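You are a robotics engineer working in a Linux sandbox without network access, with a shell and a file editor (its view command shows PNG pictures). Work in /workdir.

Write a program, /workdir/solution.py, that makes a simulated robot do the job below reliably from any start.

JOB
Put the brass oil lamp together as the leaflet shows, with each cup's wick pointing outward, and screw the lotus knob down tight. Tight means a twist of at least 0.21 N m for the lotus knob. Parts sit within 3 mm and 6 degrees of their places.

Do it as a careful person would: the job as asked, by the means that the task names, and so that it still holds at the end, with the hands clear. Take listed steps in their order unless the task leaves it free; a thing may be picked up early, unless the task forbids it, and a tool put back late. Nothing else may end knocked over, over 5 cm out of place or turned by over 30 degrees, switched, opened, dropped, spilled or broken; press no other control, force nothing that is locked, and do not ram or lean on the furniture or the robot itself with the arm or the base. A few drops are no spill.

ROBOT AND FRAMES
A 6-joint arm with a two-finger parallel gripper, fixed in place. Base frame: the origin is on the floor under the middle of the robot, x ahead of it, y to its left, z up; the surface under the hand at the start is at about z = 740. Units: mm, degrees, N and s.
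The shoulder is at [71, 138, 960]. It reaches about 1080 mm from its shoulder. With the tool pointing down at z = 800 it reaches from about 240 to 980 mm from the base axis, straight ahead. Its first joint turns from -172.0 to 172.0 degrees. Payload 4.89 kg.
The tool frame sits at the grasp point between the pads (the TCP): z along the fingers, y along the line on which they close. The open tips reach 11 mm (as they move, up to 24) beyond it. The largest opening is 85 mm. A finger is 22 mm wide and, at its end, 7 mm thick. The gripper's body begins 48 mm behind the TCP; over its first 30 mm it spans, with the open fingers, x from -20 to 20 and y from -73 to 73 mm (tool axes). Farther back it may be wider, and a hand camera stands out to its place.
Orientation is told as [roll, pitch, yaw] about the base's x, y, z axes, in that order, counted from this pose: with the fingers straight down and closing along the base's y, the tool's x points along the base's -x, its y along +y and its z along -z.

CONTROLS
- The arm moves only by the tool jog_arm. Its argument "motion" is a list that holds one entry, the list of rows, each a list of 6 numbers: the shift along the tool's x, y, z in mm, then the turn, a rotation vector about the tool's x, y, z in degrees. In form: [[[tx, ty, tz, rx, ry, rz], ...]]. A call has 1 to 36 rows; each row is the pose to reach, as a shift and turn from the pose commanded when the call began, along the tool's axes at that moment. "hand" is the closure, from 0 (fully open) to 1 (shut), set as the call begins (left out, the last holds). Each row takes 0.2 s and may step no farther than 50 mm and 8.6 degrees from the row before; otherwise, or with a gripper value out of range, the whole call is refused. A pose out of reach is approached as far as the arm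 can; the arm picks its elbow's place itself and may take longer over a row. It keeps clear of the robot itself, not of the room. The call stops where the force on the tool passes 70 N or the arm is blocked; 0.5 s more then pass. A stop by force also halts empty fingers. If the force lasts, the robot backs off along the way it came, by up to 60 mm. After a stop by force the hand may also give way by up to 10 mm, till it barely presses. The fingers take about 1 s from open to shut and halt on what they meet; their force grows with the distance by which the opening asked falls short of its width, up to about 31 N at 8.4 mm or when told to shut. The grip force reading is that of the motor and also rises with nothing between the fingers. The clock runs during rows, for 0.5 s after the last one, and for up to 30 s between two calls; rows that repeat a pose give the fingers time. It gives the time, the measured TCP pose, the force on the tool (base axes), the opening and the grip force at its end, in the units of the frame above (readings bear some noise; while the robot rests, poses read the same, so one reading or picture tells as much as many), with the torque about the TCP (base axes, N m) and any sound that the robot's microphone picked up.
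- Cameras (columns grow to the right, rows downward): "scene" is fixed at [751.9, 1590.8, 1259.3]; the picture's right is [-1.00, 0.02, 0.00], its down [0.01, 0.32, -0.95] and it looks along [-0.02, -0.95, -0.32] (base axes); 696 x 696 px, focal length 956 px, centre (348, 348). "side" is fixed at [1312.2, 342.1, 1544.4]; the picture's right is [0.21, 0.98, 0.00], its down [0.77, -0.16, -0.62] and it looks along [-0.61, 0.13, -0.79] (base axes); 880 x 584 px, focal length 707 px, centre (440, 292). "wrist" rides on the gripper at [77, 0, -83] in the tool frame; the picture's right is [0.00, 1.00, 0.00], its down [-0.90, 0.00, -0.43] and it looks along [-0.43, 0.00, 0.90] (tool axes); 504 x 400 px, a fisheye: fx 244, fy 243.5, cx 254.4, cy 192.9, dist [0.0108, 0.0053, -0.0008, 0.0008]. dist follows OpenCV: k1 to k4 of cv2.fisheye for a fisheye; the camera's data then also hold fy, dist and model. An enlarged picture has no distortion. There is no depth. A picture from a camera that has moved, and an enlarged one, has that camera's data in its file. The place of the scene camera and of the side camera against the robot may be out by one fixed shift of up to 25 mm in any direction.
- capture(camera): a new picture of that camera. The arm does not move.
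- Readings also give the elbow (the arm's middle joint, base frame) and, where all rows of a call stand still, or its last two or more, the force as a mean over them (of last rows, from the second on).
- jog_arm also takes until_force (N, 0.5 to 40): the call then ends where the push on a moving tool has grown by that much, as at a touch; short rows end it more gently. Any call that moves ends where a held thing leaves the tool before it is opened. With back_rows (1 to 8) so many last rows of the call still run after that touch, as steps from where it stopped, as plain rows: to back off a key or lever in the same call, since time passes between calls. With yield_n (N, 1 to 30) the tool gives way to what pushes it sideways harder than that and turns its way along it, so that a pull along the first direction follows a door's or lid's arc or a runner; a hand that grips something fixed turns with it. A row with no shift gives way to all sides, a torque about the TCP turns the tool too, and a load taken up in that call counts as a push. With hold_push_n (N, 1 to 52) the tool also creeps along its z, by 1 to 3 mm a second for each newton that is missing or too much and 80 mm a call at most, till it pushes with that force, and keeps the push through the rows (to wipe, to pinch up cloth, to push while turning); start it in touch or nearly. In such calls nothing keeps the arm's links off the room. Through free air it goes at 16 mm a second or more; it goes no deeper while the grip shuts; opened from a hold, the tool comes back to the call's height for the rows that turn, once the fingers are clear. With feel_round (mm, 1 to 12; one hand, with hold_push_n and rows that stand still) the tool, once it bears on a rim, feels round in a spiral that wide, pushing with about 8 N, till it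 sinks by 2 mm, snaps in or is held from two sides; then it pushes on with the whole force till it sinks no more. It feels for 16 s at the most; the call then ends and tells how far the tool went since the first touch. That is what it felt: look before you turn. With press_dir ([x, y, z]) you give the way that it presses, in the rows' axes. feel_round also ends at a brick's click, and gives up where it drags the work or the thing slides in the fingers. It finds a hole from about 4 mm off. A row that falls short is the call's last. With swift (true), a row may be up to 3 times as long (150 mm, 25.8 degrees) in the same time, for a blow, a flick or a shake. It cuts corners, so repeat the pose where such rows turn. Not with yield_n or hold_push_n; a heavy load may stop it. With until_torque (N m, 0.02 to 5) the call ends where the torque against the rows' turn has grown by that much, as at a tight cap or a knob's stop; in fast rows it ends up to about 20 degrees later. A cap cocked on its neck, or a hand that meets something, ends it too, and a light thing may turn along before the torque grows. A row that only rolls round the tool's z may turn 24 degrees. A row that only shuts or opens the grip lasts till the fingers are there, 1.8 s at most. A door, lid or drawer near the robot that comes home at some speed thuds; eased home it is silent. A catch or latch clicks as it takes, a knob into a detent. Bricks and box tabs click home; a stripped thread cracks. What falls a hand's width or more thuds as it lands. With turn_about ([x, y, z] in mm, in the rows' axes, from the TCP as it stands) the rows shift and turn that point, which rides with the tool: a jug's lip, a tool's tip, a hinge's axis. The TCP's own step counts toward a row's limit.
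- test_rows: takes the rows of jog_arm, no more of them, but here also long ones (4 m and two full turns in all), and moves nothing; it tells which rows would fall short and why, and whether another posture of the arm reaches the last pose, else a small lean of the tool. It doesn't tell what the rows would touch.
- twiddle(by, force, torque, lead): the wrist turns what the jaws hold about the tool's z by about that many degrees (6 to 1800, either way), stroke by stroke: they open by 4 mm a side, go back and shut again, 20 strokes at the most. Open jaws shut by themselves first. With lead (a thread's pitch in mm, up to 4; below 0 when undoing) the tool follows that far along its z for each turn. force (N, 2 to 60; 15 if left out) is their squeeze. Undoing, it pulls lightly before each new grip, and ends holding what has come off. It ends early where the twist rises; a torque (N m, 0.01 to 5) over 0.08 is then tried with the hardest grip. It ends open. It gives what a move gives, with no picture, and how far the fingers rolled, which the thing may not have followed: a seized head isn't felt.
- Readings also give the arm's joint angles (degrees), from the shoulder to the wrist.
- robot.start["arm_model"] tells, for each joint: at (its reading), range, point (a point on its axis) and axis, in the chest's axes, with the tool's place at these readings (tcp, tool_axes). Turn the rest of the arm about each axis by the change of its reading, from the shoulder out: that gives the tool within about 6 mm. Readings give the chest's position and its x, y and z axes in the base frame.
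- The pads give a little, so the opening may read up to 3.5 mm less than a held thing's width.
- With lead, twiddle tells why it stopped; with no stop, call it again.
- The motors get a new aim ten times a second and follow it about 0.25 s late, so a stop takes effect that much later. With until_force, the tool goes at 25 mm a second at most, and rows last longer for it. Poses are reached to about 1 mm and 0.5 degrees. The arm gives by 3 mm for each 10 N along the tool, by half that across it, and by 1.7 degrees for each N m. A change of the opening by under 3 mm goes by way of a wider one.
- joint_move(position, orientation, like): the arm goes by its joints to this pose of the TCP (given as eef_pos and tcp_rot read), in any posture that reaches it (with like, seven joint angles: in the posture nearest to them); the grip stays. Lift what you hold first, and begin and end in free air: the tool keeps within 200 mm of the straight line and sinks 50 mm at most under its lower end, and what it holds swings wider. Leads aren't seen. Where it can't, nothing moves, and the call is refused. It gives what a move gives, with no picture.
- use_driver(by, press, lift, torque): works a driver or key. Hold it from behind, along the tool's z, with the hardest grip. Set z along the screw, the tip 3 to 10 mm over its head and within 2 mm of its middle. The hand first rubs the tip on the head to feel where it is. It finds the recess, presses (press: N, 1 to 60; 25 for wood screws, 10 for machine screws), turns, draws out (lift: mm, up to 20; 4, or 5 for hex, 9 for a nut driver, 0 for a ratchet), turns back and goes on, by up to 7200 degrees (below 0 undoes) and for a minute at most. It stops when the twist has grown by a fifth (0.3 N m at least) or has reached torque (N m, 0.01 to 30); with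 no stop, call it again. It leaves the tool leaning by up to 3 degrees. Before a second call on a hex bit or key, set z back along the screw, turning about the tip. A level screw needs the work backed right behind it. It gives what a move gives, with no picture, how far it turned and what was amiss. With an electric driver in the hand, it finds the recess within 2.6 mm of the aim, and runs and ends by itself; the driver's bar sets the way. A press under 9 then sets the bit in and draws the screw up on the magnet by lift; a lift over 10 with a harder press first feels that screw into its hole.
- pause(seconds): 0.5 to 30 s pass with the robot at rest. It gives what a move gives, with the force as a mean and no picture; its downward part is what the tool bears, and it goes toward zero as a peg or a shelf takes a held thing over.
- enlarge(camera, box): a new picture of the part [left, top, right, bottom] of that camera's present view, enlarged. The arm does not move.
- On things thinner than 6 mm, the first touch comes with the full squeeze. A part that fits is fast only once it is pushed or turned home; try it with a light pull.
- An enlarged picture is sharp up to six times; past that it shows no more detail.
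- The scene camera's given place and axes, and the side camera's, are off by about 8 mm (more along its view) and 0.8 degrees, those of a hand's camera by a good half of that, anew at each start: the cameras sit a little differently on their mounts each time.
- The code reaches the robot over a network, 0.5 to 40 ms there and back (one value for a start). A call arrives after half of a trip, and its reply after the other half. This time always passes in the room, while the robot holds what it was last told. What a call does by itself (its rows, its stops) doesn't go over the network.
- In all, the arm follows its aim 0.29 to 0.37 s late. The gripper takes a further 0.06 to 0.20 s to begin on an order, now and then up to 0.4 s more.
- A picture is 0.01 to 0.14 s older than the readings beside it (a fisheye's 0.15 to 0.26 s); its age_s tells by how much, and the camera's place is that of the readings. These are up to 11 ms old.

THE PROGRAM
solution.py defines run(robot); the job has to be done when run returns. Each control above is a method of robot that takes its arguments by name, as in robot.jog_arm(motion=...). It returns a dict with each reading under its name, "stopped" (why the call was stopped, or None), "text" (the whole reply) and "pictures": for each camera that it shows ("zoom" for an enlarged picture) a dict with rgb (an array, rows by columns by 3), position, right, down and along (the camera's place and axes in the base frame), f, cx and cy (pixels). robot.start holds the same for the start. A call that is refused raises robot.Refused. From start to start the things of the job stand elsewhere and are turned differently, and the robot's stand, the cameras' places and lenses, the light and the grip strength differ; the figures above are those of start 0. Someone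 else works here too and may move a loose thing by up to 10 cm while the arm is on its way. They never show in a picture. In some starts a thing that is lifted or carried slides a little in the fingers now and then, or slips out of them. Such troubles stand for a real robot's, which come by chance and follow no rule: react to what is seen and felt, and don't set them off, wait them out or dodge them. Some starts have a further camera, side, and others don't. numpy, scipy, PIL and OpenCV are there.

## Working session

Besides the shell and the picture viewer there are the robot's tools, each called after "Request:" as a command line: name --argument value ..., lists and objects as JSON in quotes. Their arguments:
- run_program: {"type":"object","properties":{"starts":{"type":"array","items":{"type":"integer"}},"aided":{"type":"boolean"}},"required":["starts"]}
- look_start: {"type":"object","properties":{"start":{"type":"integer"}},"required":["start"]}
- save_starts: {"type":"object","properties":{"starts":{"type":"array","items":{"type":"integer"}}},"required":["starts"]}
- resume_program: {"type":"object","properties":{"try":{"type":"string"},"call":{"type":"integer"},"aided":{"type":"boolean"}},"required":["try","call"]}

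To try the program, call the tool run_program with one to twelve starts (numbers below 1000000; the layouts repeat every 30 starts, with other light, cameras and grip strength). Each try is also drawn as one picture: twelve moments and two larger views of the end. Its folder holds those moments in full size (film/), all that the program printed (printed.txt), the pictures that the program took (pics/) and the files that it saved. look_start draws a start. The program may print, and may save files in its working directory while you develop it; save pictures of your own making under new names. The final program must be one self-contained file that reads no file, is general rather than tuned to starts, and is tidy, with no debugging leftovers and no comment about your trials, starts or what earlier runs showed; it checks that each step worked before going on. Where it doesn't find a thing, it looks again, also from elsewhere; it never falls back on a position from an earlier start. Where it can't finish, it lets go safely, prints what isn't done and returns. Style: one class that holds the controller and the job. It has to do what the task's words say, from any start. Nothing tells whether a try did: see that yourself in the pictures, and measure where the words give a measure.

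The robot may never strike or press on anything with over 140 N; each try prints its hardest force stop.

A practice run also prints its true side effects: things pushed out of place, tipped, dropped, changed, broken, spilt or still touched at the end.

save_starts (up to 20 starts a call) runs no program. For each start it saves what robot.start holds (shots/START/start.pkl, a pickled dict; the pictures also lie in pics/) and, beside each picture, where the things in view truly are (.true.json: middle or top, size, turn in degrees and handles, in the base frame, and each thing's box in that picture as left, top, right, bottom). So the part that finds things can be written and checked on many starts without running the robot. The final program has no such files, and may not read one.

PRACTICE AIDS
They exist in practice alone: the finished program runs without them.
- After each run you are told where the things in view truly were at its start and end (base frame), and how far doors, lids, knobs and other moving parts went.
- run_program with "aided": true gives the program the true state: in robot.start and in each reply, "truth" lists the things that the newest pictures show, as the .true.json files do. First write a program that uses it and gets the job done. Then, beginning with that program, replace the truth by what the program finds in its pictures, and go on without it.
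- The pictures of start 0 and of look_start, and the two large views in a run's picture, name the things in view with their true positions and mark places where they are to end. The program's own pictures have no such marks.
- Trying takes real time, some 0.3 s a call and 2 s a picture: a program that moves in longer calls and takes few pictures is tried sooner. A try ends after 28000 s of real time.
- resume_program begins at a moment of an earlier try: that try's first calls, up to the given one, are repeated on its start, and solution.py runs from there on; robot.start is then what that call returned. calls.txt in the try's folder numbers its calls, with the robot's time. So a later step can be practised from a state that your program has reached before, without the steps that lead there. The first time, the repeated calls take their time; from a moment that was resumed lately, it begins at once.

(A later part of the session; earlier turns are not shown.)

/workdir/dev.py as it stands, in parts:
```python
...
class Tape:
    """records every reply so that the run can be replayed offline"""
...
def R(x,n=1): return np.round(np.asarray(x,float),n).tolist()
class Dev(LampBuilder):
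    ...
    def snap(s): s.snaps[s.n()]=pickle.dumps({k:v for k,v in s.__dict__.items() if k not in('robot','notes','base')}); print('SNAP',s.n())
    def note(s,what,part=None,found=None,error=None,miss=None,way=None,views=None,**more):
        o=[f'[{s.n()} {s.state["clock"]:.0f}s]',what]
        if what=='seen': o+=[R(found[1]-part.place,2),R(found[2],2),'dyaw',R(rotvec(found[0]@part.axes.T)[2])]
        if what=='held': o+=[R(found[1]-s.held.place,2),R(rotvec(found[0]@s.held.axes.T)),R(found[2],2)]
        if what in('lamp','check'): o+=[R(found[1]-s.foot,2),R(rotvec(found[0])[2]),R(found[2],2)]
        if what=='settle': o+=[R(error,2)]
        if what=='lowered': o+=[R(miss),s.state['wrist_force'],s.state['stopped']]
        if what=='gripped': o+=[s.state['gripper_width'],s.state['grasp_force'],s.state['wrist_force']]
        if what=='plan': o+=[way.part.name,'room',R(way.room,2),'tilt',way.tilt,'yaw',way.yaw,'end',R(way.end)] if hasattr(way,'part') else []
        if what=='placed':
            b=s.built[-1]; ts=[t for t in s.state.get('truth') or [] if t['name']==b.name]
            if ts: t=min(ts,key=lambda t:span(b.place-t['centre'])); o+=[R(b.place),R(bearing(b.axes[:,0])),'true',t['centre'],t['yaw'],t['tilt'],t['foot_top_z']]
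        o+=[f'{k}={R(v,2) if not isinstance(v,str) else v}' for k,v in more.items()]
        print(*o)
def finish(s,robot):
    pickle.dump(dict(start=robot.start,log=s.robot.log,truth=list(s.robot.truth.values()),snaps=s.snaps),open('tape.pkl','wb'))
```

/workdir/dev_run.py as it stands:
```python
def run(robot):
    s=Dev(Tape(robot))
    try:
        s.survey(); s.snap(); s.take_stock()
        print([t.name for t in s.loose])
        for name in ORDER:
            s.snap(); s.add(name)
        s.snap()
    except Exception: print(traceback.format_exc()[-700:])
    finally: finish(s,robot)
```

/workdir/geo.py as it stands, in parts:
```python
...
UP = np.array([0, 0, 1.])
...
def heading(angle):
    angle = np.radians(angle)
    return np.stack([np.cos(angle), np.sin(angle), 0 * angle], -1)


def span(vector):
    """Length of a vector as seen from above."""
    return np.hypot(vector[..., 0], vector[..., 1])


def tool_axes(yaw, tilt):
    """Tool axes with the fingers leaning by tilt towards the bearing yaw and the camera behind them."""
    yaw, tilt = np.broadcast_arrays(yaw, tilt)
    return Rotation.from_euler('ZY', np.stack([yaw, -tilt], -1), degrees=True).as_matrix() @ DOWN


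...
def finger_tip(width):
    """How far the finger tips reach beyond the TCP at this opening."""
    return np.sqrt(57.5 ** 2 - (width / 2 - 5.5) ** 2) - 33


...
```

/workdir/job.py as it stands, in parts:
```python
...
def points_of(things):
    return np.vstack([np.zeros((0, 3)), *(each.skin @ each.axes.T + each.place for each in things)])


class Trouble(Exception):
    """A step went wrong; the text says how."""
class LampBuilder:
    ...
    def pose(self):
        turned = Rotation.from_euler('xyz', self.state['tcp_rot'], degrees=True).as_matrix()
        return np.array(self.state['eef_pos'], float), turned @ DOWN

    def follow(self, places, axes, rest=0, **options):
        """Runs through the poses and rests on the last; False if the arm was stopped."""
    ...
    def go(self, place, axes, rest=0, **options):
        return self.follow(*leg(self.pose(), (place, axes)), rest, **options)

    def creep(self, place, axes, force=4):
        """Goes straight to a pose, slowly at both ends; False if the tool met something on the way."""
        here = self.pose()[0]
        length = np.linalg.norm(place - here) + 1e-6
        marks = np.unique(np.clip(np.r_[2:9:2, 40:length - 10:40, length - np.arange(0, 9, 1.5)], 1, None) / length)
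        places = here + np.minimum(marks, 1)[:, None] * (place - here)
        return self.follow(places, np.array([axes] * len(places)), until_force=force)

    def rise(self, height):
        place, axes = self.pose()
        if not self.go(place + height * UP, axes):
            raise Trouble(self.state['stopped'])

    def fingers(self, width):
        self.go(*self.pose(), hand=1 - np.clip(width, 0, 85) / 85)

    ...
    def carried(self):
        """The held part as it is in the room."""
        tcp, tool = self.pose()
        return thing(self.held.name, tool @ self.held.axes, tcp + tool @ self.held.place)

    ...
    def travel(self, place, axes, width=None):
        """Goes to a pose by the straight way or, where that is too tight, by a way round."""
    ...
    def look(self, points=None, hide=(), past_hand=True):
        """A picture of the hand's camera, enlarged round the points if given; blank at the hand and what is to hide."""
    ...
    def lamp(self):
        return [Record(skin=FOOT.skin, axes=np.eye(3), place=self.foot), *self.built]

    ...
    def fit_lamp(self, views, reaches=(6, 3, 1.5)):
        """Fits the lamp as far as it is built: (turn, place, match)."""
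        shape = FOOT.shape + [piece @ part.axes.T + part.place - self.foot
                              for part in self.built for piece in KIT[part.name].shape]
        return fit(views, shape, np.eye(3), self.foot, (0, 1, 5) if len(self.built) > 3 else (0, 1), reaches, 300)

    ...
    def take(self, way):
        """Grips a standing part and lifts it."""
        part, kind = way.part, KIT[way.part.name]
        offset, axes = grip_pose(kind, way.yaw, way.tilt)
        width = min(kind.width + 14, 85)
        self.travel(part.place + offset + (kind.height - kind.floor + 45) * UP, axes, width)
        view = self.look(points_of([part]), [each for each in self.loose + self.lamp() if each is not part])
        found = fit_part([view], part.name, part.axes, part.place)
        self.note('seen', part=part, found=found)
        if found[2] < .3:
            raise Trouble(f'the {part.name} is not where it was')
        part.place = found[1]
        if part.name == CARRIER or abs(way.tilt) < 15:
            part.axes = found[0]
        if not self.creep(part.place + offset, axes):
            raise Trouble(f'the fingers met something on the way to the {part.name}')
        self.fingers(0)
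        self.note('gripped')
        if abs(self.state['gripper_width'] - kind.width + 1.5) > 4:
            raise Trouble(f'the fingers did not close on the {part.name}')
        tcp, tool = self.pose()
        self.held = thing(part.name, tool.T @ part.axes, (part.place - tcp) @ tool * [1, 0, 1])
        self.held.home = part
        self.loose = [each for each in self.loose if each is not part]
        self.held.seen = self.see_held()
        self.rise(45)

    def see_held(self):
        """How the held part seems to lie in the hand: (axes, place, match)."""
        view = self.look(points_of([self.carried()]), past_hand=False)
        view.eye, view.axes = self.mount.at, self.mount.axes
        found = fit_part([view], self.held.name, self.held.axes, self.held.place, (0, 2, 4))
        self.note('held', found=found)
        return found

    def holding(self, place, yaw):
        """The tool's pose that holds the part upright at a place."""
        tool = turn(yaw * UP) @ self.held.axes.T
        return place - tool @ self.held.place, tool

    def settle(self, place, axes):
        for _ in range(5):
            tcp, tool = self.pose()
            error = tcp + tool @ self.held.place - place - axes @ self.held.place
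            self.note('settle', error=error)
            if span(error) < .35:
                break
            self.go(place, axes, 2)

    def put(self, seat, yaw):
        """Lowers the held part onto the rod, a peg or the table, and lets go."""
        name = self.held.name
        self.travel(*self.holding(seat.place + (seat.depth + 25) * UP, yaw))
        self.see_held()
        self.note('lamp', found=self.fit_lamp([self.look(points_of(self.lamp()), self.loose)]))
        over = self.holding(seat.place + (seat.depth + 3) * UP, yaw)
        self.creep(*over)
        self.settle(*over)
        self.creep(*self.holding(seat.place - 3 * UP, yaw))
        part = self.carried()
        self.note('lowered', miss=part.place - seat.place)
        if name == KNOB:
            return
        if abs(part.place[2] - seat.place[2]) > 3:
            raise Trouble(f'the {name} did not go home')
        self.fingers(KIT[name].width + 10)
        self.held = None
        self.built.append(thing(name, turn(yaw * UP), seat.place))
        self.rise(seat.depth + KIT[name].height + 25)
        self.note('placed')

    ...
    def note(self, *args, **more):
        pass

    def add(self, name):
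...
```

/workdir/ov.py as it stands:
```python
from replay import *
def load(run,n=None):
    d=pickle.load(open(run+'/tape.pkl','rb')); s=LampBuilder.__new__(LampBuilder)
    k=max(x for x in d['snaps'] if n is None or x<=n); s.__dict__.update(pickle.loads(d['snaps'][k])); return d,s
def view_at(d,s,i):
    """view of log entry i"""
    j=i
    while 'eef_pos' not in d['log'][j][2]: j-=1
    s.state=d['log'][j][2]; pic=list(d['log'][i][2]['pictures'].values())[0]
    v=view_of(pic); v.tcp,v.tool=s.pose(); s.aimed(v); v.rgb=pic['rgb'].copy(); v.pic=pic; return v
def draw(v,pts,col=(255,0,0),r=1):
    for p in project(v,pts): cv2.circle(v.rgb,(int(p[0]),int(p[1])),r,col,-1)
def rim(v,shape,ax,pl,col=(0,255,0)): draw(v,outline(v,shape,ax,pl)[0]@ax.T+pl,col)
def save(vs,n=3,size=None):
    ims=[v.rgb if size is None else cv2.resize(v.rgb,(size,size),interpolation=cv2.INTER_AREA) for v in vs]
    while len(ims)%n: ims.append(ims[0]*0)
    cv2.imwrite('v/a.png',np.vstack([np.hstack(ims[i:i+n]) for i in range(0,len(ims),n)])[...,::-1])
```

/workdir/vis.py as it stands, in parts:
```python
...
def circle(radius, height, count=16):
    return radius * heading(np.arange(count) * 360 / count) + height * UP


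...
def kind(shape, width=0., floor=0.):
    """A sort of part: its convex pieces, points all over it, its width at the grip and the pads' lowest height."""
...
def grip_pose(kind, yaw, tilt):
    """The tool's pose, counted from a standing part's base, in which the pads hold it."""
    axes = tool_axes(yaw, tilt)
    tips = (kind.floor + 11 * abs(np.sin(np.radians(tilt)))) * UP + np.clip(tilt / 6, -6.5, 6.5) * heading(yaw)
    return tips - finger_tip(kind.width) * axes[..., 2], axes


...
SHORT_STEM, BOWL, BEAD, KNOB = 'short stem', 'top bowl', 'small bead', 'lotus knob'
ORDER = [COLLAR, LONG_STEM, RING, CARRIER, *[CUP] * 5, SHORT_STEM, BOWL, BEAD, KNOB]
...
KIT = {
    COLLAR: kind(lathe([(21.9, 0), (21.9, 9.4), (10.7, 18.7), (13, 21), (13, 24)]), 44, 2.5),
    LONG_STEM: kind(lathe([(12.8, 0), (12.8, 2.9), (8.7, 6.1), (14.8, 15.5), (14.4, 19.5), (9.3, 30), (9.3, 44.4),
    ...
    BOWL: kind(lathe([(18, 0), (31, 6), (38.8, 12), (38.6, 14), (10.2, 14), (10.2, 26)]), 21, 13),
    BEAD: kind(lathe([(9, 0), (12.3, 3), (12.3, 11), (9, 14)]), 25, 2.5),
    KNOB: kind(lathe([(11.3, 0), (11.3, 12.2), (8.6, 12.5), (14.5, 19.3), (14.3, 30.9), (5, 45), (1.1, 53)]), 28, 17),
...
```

View /workdir/v/a.png

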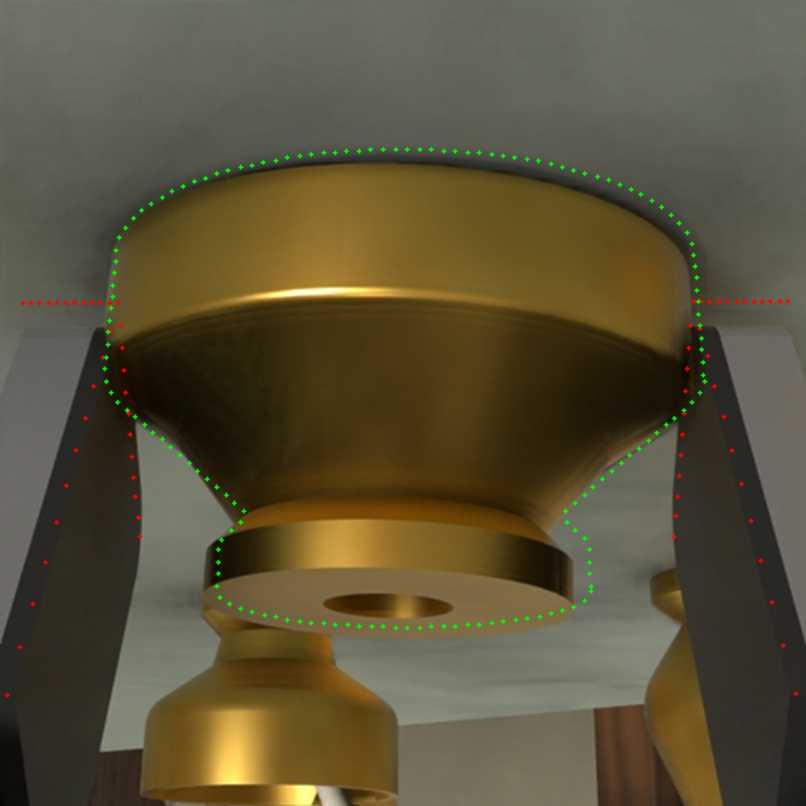

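```bash
cd /workdir && tail -9 runs/016_start6/calls.txt; cat >> dev.py <<'E'
def resumed(robot,run,n):
    s=Dev.__new__(Dev); s.__dict__.update(pickle.loads(pickle.load(open(f'/workdir/runs/{run}/tape.pkl','rb'))['snaps'][n]))
    s.robot=Tape(robot); s.base=n
    if 'eef_pos' in robot.start: s.state=robot.start
    return s
E
cat > dev_x.py <<'E'
def run(robot):
    s=resumed(robot,'016_start6',94)
    for tilt in (0,36):
        axes=tool_axes(-20,tilt); spot=np.array([680,-510,740.])
        s.travel(spot+60*UP,axes)
        for w in (80,58,44,24,8):
            s.fingers(w); s.go(*s.pose(),2); wd=s.state['gripper_width']
            z0=11*np.sin(np.radians(tilt))+finger_tip(wd)*np.cos(np.radians(tilt))
            s.go(spot+(z0+8)*UP,axes,2); out=[]
            for dz in (3,1.5,0,-1,-2,-3,-4,-5):
                p,a=s.pose(); 
                if dz==3: s.go(spot+(z0+dz)*UP,axes,3)
                else: s.go(p+(dz-last)*UP,a,3)
                last=dz; f=s.state['mean force'][2]; out.append((round(s.state['eef_pos'][2]-740-z0,1),round(f,1)))
                if f>7: break
            print(tilt,w,wd,np.array(out).tolist())
            s.go(spot+60*UP,axes)
E
cat geo.py vis.py job.py dev.py dev_x.py > solution.py
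```

```text
93 116.2 s enlarge
94 116.3 s enlarge
95 132.3 s jog_arm
96 136.2 s jog_arm
97 136.2 s enlarge
98 140.9 s jog_arm
99 142.8 s jog_arm
100 142.8 s enlarge
101 144.9 s jog_arm
```

Request:
resume_program --try "016_start6" --call 94 --aided true

```text
start 6: the program ran to its end; ended at 283 s after 115 calls; force stops 0; side effects: none; picture: runs/017_start6/film.png
truly, at the start (base frame, mm): lamp foot middle [619.0, -171.0, 855.0], turned -27.0 degrees; bell collar middle [851.0, -270.0, 752.0], turned -164.0 degrees; long stem middle [820.0, -393.0, 765.0], turned -148.0 degrees; wide ring middle [710.0, -305.0, 749.0], turned 155.0 degrees; five-armed carrier middle [551.0, -426.0, 751.0], turned 111.0 degrees; short stem middle [755.0, -190.0, 758.0], turned -74.0 degrees; top bowl middle [528.0, 25.0, 753.0], turned 90.0 degrees; small bead middle [601.0, 90.0, 747.0], turned 132.0 degrees; oil cup middle [687.0, -25.0, 754.0], turned -2.0 degrees; oil cup middle [756.0, -5.0, 754.0], turned -83.0 degrees; oil cup middle [843.0, -135.0, 754.0], turned 65.0 degrees; oil cup middle [761.0, 78.0, 754.0], turned -6.0 degrees; oil cup middle [756.0, -376.0, 754.0], turned -86.0 degrees; lotus knob middle [845.0, 67.0, 766.0], turned 154.0 degrees; wooden piston middle [630.0, 180.0, 776.0], turned -90.0 degrees; press barrel middle [715.0, 180.0, 768.0], turned -90.0 degrees
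truly, at the end (base frame, mm): lamp foot middle [619.0, -171.0, 855.0], turned -27.0 degrees; bell collar middle [851.0, -270.0, 752.0], turned -164.0 degrees; long stem middle [820.0, -393.0, 765.0], turned -148.0 degrees; wide ring middle [710.0, -305.0, 749.0], turned 155.0 degrees; five-armed carrier middle [551.0, -426.0, 751.0], turned 111.0 degrees; short stem middle [755.0, -190.0, 758.0], turned -74.0 degrees; top bowl middle [528.0, 25.0, 753.0], turned 90.0 degrees; small bead middle [601.0, 90.0, 747.0], turned 132.0 degrees; oil cup middle [687.0, -25.0, 754.0], turned -2.0 degrees; oil cup middle [756.0, -5.0, 754.0], turned -83.0 degrees; oil cup middle [843.0, -135.0, 754.0], turned 65.0 degrees; oil cup middle [761.0, 78.0, 754.0], turned -6.0 degrees; oil cup middle [756.0, -376.0, 754.0], turned -86.0 degrees; lotus knob middle [845.0, 67.0, 766.0], turned 154.0 degrees
0 80 80.5 [[2.7, -0.1], [0.7, -0.3], [-0.0, 1.9], [-0.3, 4.2], [-0.4, 4.4], [-1.0, 7.3]]
0 58 58.4 [[3.3, -0.1], [2.3, -0.1], [1.2, -0.1], [0.3, 0.1], [-0.2, 1.4], [-0.6, 3.8], [-0.8, 5.8], [-0.8, 6.2]]
0 44 44.3 [[3.0, -0.1], [2.0, 0.2], [1.0, -0.3], [0.1, 0.3], [-0.0, 2.2], [-0.0, 4.2], [-0.1, 6.4], [-0.2, 8.2]]
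0 24 24.6 [[3.2, 0.3], [2.4, 0.1], [1.2, -0.0], [0.2, -0.1], [-0.2, 1.3], [-0.2, 2.4], [-0.3, 4.5], [-0.3, 6.2]]
0 8 8.8 [[3.0, 0.0], [3.0, 0.3], [0.8, -0.1], [-0.1, 0.2], [-0.4, 1.9], [-0.4, 2.9], [-0.4, 6.6], [-0.4, 6.4]]
36 80 80.4 [[2.2, 0.0], [0.5, -0.0], [-0.2, 1.5], [-0.4, 4.2], [-0.6, 6.1], [-1.0, 7.6]]
36 58 58.3 [[2.5, -0.1], [1.5, -0.2], [-0.3, 0.9], [-0.4, 2.5], [-0.5, 4.3], [-0.6, 6.2], [-0.7, 7.9]]
36 44 44.6 [[2.0, 0.1], [-0.1, 0.2], [-0.3, 2.4], [-0.4, 4.7], [-0.6, 7.0], [-0.6, 8.0]]
36 24 24.4 [[3.1, -0.1], [2.0, 0.1], [-0.2, -0.1], [-0.2, 0.1], [-0.4, 2.5], [-0.5, 4.8], [-0.5, 6.3], [-0.5, 8.5]]
36 8 6.6 [[2.5, -0.2], [1.8, 0.1], [-0.4, 0.0], [-1.3, 0.4], [-1.2, -0.1], [-2.9, -0.1], [-4.1, 0.1], [-5.2, 0.2]]
```

```bash
cd /workdir
python3 - <<'E'
v=open('vis.py').read()
v=v.replace('''    axes = tool_axes(yaw, tilt)
    tips = (kind.floor + 11 * abs(np.sin(np.radians(tilt)))) * UP + np.clip(tilt / 6, -6.5, 6.5) * heading(yaw)
''','''    axes, (ahead, down, _) = tool_axes(yaw, tilt), 11 * heading(abs(tilt))
    tips = (kind.floor + down) * UP + np.clip(tilt / 4.6, 1 - ahead, ahead - 1) * heading(yaw)
''')
v=v.replace('44, 2.5)','44, .5)').replace('26, 36)','26, 32)').replace('40, 3)','40, 1)').replace('23, 10)','23, 9)').replace('25, 2.5)','25, 1)').replace('24, 24)','24, 21)').replace('21, 13)','21, 15)').replace('36, 12)','36, 11)').replace('28, 17)','28, 15)')
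open('vis.py','w').write(v)
E
cat > dev_x.py <<'E'
def run(robot):
    s=resumed(robot,'016_start6',94)
    try:
        for name in ORDER[len(s.built):]:
            s.snap(); s.add(name)
        s.snap()
    except Exception as e: print(traceback.format_exc()[-200:] if isinstance(e,Trouble) else traceback.format_exc()[-700:])
    finally: finish(s,robot)
E
cat geo.py vis.py job.py dev.py dev_x.py > solution.py
```

```text
(no output)
```

Request:
resume_program --try "016_start6" --call 94 --aided true

```text
start 6: the program ran to its end; ended at 156 s after 19 calls; force stops 0; side effects: lamp bell is still touched; picture: runs/018_start6/film.png
truly, at the start (base frame, mm): lamp foot middle [619.0, -171.0, 855.0], turned -27.0 degrees; bell collar middle [851.0, -270.0, 752.0], turned -164.0 degrees; long stem middle [820.0, -393.0, 765.0], turned -148.0 degrees; wide ring middle [710.0, -305.0, 749.0], turned 155.0 degrees; five-armed carrier middle [551.0, -426.0, 751.0], turned 111.0 degrees; short stem middle [755.0, -190.0, 758.0], turned -74.0 degrees; top bowl middle [528.0, 25.0, 753.0], turned 90.0 degrees; small bead middle [601.0, 90.0, 747.0], turned 132.0 degrees; oil cup middle [687.0, -25.0, 754.0], turned -2.0 degrees; oil cup middle [756.0, -5.0, 754.0], turned -83.0 degrees; oil cup middle [843.0, -135.0, 754.0], turned 65.0 degrees; oil cup middle [761.0, 78.0, 754.0], turned -6.0 degrees; oil cup middle [756.0, -376.0, 754.0], turned -86.0 degrees; lotus knob middle [845.0, 67.0, 766.0], turned 154.0 degrees; wooden piston middle [630.0, 180.0, 776.0], turned -90.0 degrees; press barrel middle [715.0, 180.0, 768.0], turned -90.0 degrees
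truly, at the end (base frame, mm): lamp foot middle [619.0, -171.0, 855.0], turned -27.0 degrees; bell collar middle [620.0, -171.0, 868.0], turned -152.0 degrees; long stem middle [820.0, -393.0, 765.0], turned -148.0 degrees; wide ring middle [710.0, -305.0, 749.0], turned 155.0 degrees; five-armed carrier middle [551.0, -426.0, 751.0], turned 111.0 degrees; short stem middle [755.0, -190.0, 758.0], turned -74.0 degrees; top bowl middle [528.0, 25.0, 753.0], turned 90.0 degrees; small bead middle [601.0, 90.0, 747.0], turned 132.0 degrees; oil cup middle [687.0, -25.0, 754.0], turned -2.0 degrees; oil cup middle [756.0, -5.0, 754.0], turned -83.0 degrees; oil cup middle [843.0, -135.0, 754.0], turned 65.0 degrees; oil cup middle [761.0, 78.0, 754.0], turned -6.0 degrees; oil cup middle [756.0, -376.0, 754.0], turned -86.0 degrees; lotus knob middle [845.0, 67.0, 766.0], turned 154.0 degrees; leaflet middle [335.0, -214.0, 873.0], turned 91.0 degrees; wooden piston middle [630.0, 180.0, 776.0], turned -90.0 degrees
SNAP 94
[94 116s] plan bell collar room 1.0 tilt 36 yaw 234.0 end 12.0
[97 127s] seen [0.29, 0.09, 0.0] 0.77 dyaw 0.0
[99 134s] gripped 43.6 40.0 [0.4, 0.1, -0.3]
[100 134s] held [-0.51, 0.0, 1.95] [0.0, 2.2, 0.0] 0.59
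[105 140s] held [-0.73, 0.0, 2.32] [0.0, 1.9, 0.0] 0.57
[106 140s] lamp [0.23, 0.2, 0.0] 0.0 0.94
[107 143s] settle [1.13, -1.21, -1.21]
[108 144s] settle [-0.39, -0.02, -0.57]
[109 146s] settle [0.33, 0.59, 0.19]
[110 147s] settle [0.9, -0.35, 0.68]
[111 148s] settle [-0.52, -0.65, -0.29]
[113 156s] lowered [0.4, 1.3, 86.0] [0.4, -4.2, -2.6] stopped in row 8: the force on the tool changed by as much as was asked; the commanded pose now lies on the row's line, as far along as the tool got
add
    self.put(seat, way.end)
    ~~~~~~~~^^^^^^^^^^^^^^^
  File "solution.py", line 838, in put
    raise Trouble(f'the {name} did not go home')
<run_path>.Trouble: the bell collar did not go home
```

```bash
cd /workdir && python3 - <<'E'
j=open('job.py').read()
a=j.index('    def creep(self'); b=j.index('    def rise(self')
j=j[:a]+'''    def sink(self, place, axes, force=4, gentle=9):
        """Goes straight down to a pose, the last millimetres slowly; False if the tool met something."""
        depth = max(self.pose()[0][2] - place[2], .5)
        heights = np.r_[depth - .5, np.arange(depth - 40, gentle, -40), np.arange(gentle, -1, -1.5)]
        places = place + heights[(heights >= 0) & (heights < depth), None] * UP
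        return self.follow(places, np.array([axes] * len(places)), until_force=force)

'''+j[b:]
j=j.replace('if not self.creep(part.place + offset, axes):','if not self.sink(part.place + offset, axes, gentle=3):')
a=j.index('    def settle(self'); b=j.index('        if name == KNOB:')
j=j[:a]+'''    def enter(self, seat, yaw):
        """Brings the held part's hole onto the tip of the rod or peg, trying round about where it bears on the rim."""
        tip = seat.place + seat.depth * UP
        for aside in np.r_[np.zeros((2, 3)), circle(1.4, 0, 6), circle(2.8, 0, 10)]:
            for gap in (7, 5, 3.5, 2):
                self.sink(*self.holding(tip + aside + gap * UP, yaw), gentle=0)
                self.note('settle', error=self.carried().place - tip - aside)
                if span(self.carried().place - tip - aside) < .45:
                    break
            self.sink(*self.holding(tip + aside - 7 * UP, yaw), gentle=15)
            self.note('entered', miss=self.carried().place - tip)
            if self.carried().place[2] < tip[2] - 3:
                return
            self.rise(10)
        raise Trouble(f'the {self.held.name} does not slip on')

    def put(self, seat, yaw):
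        """Lowers the held part onto the rod, a peg or the table, and lets go."""
        name = self.held.name
        self.travel(*self.holding(seat.place + (seat.depth + 25) * UP, yaw))
        self.see_held()
        self.note('lamp', found=self.fit_lamp([self.look(points_of(self.lamp()), self.loose)]))
        self.enter(seat, yaw)
        if seat.depth > 15:
            self.sink(*self.holding(seat.place + 5 * UP, yaw), force=12, gentle=0)
            self.note('slid', miss=self.carried().place - seat.place)
        self.sink(*self.holding(seat.place - 4 * UP, yaw))
        part = self.carried()
        self.note('lowered', miss=part.place - seat.place)
'''+j[b:]
open('job.py','w').write(j)
d=open('dev.py').read()
d=d.replace("if what=='lowered': o+=[R(miss),s.state['wrist_force'],s.state['stopped']]","if miss is not None: o+=[R(miss),s.state['wrist_force'],(s.state['stopped'] or '')[:17]]")
d=d.replace("if what=='settle': o+=[R(error,2)]","if what=='settle': print('  s',R(error),end=''); return")
open('dev.py','w').write(d)
E
cat geo.py vis.py job.py dev.py dev_x.py > solution.py
```

```text
(no output)
```

Request:
resume_program --try "016_start6" --call 94 --aided true

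```text
start 6: the program ran to its end; ended at 243 s after 62 calls; force stops 0; side effects: lamp star is still touched; picture: runs/019_start6/film.png
truly, at the start (base frame, mm): lamp foot middle [619.0, -171.0, 855.0], turned -27.0 degrees; bell collar middle [851.0, -270.0, 752.0], turned -164.0 degrees; long stem middle [820.0, -393.0, 765.0], turned -148.0 degrees; wide ring middle [710.0, -305.0, 749.0], turned 155.0 degrees; five-armed carrier middle [551.0, -426.0, 751.0], turned 111.0 degrees; short stem middle [755.0, -190.0, 758.0], turned -74.0 degrees; top bowl middle [528.0, 25.0, 753.0], turned 90.0 degrees; small bead middle [601.0, 90.0, 747.0], turned 132.0 degrees; oil cup middle [687.0, -25.0, 754.0], turned -2.0 degrees; oil cup middle [756.0, -5.0, 754.0], turned -83.0 degrees; oil cup middle [843.0, -135.0, 754.0], turned 65.0 degrees; oil cup middle [761.0, 78.0, 754.0], turned -6.0 degrees; oil cup middle [756.0, -376.0, 754.0], turned -86.0 degrees; lotus knob middle [845.0, 67.0, 766.0], turned 154.0 degrees; wooden piston middle [630.0, 180.0, 776.0], turned -90.0 degrees; press barrel middle [715.0, 180.0, 768.0], turned -90.0 degrees
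truly, at the end (base frame, mm): lamp foot middle [619.0, -171.0, 855.0], turned -27.0 degrees; bell collar middle [620.0, -172.0, 782.0], turned -151.0 degrees; long stem middle [619.0, -171.0, 819.0], turned -145.0 degrees; wide ring middle [619.0, -172.0, 853.0], turned 154.0 degrees; five-armed carrier middle [551.0, -426.0, 751.0], turned 111.0 degrees; short stem middle [755.0, -190.0, 758.0], turned -74.0 degrees; top bowl middle [528.0, 25.0, 753.0], turned 90.0 degrees; small bead middle [601.0, 90.0, 747.0], turned 132.0 degrees; oil cup middle [687.0, -25.0, 754.0], turned -2.0 degrees; oil cup middle [756.0, -5.0, 754.0], turned -83.0 degrees; oil cup middle [843.0, -135.0, 754.0], turned 65.0 degrees; oil cup middle [761.0, 78.0, 754.0], turned -6.0 degrees; oil cup middle [756.0, -376.0, 754.0], turned -86.0 degrees; lotus knob middle [845.0, 67.0, 766.0], turned 154.0 degrees; leaflet middle [335.0, -214.0, 873.0], turned 91.0 degrees
SNAP 94
[94 116s] plan bell collar room 1.0 tilt 36 yaw 234.0 end 12.0
[97 127s] seen [0.15, 0.02, 0.0] 0.75 dyaw 0.0
[99 133s] gripped 43.6 40.0 [0.4, 0.2, -0.2]
[100 133s] held [-0.53, 0.0, 1.93] [-0.0, 2.1, -0.0] 0.6
[105 140s] held [-0.59, 0.0, 2.02] [-0.0, 1.9, -0.0] 0.59
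[106 140s] lamp [0.13, 0.07, 0.0] 0.0 0.93
  s [0.8, -0.4, 6.1]  s [0.2, -0.0, 5.4][109 145s] entered [-0.1, -0.6, -6.4] [0.1, 0.7, -1.1] 
[110 154s] slid [-0.6, 0.3, 5.3] [1.3, -0.3, -3.1] 
[111 156s] lowered [0.7, 0.3, 0.9] [0.1, -0.1, -1.6] stopped in row 7:
[113 159s] placed [619.3, -171.5, 770.0] 12.0 true [620.0, -172.0, 782.0] -151.0 0 [770.0, 794.0]
SNAP 113
[113 159s] plan long stem room 1.0 tilt 36 yaw 252.0 end 0.0
[115 166s] seen [-0.39, -0.11, 0.0] 0.79 dyaw 0.0
[117 171s] gripped 25.5 40.1 [0.1, -0.2, -0.4]
[118 171s] held [0.23, 0.0, 0.16] [-0.0, -0.0, -0.0] 0.71
[123 178s] held [0.26, 0.0, 0.13] [-0.0, -0.8, 0.0] 0.74
[124 178s] lamp [0.4, -0.24, 0.0] 0.0 0.94
  s [0.7, 0.6, 7.7]  s [-0.6, -0.9, 5.1]  s [1.1, -1.1, 3.7]  s [-0.2, 0.5, 0.8][129 186s] entered [-0.7, 0.2, -6.9] [0.2, 0.9, -2.3] 
[130 193s] slid [0.3, -1.0, 5.3] [-0.5, 0.1, -1.6] 
[131 195s] lowered [-0.3, 0.1, 0.3] [1.2, 0.8, 1.6] stopped in row 8:
[133 198s] placed [619.3, -171.5, 794.0] 0.0 true [619.0, -171.0, 819.0] -145.0 0 [794.0, 844.0]
SNAP 133
[133 198s] plan wide ring room 1.0 tilt -28 yaw 252.0 end 0.0
[135 204s] seen [0.15, 0.06, 0.0] 0.98 dyaw 0.0
[137 210s] gripped 39.5 39.3 [-0.8, 0.6, -0.6]
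[138 210s] held [-1.12, 0.0, 0.72] [-0.0, -2.4, 0.0] 0.88
[143 216s] held [-1.99, 0.0, 1.25] [-0.0, -3.9, 0.0] 0.62
[144 216s] lamp [0.26, -0.57, 0.0] 0.0 0.98
  s [1.6, 0.7, 6.3]  s [0.8, -1.3, 5.3]  s [-0.1, -0.2, 3.8][148 223s] entered [-0.2, 1.1, -6.6] [0.9, -0.4, -1.0] 
[149 228s] slid [-0.7, 0.5, 4.9] [4.2, -0.3, 0.5] 
[150 230s] lowered [0.3, -0.5, 0.2] [-1.7, 0.5, 0.0] stopped in row 6:
[152 233s] placed [619.3, -171.5, 844.0] 0.0 true [619.0, -172.0, 853.0] 154.0 0 [844.0, 862.0]
SNAP 152
[152 233s] plan five-armed carrier room 1.0 tilt 20 yaw 252.0 end 19.0
[154 238s] seen [-0.63, -0.47, 0.0] 0.86 dyaw 0.1
[156 242s] gripped 25.9 40.1 [0.9, -0.5, 0.4]
)
    ~~~~~~~~~^^^^^
  File "solution.py", line 792, in take
    raise Trouble(f'the fingers did not close on the {part.name}')
<run_path>.Trouble: the fingers did not close on the five-armed carrier
```

```bash
cd /workdir && cat > t8.py <<'E'
from ov import *
d,s=load('runs/019_start6'); vs=[]
for i in (154,138,143,118,123,105):
    v=view_at(d,s,i-95); vs.append(v)
save(vs,3,420)
E
python3 t8.py
```

```text
(no output)
```

View /workdir/v/a.png

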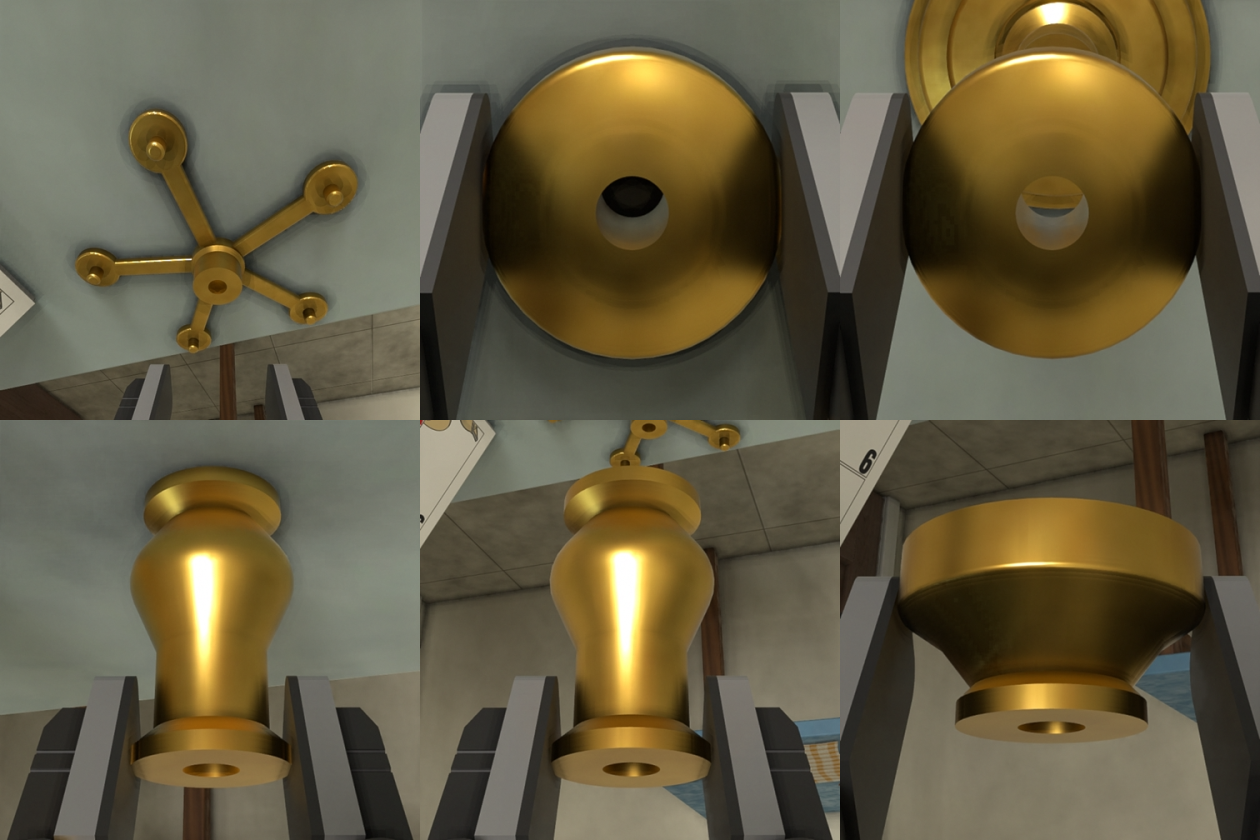

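```bash
cd /workdir && sed -i 's/23, 9)/26, 9)/' vis.py && sed -i "s/abs(self.state\['gripper_width'\] - kind.width + 1.5) > 4/abs(self.state['gripper_width'] - kind.width) > 5/" job.py && sed -i "s/resumed(robot,'016_start6',94)/resumed(robot,'019_start6',152)/" dev_x.py && cat geo.py vis.py job.py dev.py dev_x.py > solution.py; sed -n '1,2p;$p' runs/019_start6/calls.txt
```

```text
1 1.0 s jog_arm
2 1.0 s capture
156 242.5 s jog_arm
```

Request:
resume_program --try "019_start6" --call 152 --aided true

```text
start 6: the program ran to its end; ended at 275 s after 24 calls; force stops 0; side effects: none; picture: runs/020_start6/film.png
truly, at the start (base frame, mm): lamp foot middle [619.0, -171.0, 855.0], turned -27.0 degrees; bell collar middle [851.0, -270.0, 752.0], turned -164.0 degrees; long stem middle [820.0, -393.0, 765.0], turned -148.0 degrees; wide ring middle [710.0, -305.0, 749.0], turned 155.0 degrees; five-armed carrier middle [551.0, -426.0, 751.0], turned 111.0 degrees; short stem middle [755.0, -190.0, 758.0], turned -74.0 degrees; top bowl middle [528.0, 25.0, 753.0], turned 90.0 degrees; small bead middle [601.0, 90.0, 747.0], turned 132.0 degrees; oil cup middle [687.0, -25.0, 754.0], turned -2.0 degrees; oil cup middle [756.0, -5.0, 754.0], turned -83.0 degrees; oil cup middle [843.0, -135.0, 754.0], turned 65.0 degrees; oil cup middle [761.0, 78.0, 754.0], turned -6.0 degrees; oil cup middle [756.0, -376.0, 754.0], turned -86.0 degrees; lotus knob middle [845.0, 67.0, 766.0], turned 154.0 degrees; wooden piston middle [630.0, 180.0, 776.0], turned -90.0 degrees; press barrel middle [715.0, 180.0, 768.0], turned -90.0 degrees
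truly, at the end (base frame, mm): lamp foot middle [619.0, -171.0, 855.0], turned -27.0 degrees; bell collar middle [620.0, -172.0, 782.0], turned -151.0 degrees; long stem middle [795.0, -377.0, 755.0], turned -100.0 degrees; wide ring middle [710.0, -305.0, 749.0], turned 155.0 degrees; five-armed carrier middle [626.0, -170.0, 805.0], turned 108.0 degrees; short stem middle [755.0, -190.0, 758.0], turned -74.0 degrees; top bowl middle [528.0, 25.0, 753.0], turned 90.0 degrees; small bead middle [601.0, 90.0, 747.0], turned 132.0 degrees; oil cup middle [687.0, -25.0, 754.0], turned -2.0 degrees; oil cup middle [756.0, -5.0, 754.0], turned -83.0 degrees; oil cup middle [843.0, -135.0, 754.0], turned 65.0 degrees; oil cup middle [761.0, 78.0, 754.0], turned -6.0 degrees; oil cup middle [764.0, -378.0, 753.0], turned -88.0 degrees; lotus knob middle [845.0, 67.0, 766.0], turned 154.0 degrees; leaflet middle [335.0, -214.0, 873.0], turned 91.0 degrees
SNAP 152
[152 229s] plan five-armed carrier room 1.0 tilt 20 yaw 252.0 end 19.0
[154 235s] seen [0.21, -0.21, 0.0] 0.86 dyaw 0.1
[156 240s] gripped 26.0 40.0 [0.4, 0.1, -0.2]
[157 240s] held [0.29, 0.0, 0.02] [-0.7, 2.3, -1.9] 0.28
[162 248s] held [-0.35, 0.0, 0.93] [-0.7, 0.5, -1.9] 0.19
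[163 248s] lamp [0.3, -0.12, 0.0] 0.0 0.8
  s [-1.4, -1.4, 7.3]  s [0.0, -0.1, 4.5][166 253s] entered [-0.5, 0.4, -6.6] [-0.7, -0.4, -3.0] 
[167 258s] slid [-0.7, -0.6, 4.2] [0.2, -0.6, -2.2] 
[168 260s] lowered [0.2, 0.3, -0.3] [-0.1, -0.3, -3.2] stopped in row 7:
[170 262s] placed [619.3, -171.5, 862.0] 19.0 true [626.0, -170.0, 805.0] 108.0 0 [794.0, 816.0]
[174 270s] check [0.15, 0.01, 0.0] 0.3 0.24
SNAP 174
[174 270s] plan oil cup room 1.0 tilt 0 yaw 60.0 end -52.8
[176 275s] seen [1.65, 4.82, 0.0] 0.08 dyaw -14.0
886, in add
    self.take(way)
    ~~~~~~~~~^^^^^
  File "solution.py", line 783, in take
    raise Trouble(f'the {part.name} is not where it was')
<run_path>.Trouble: the oil cup is not where it was
```

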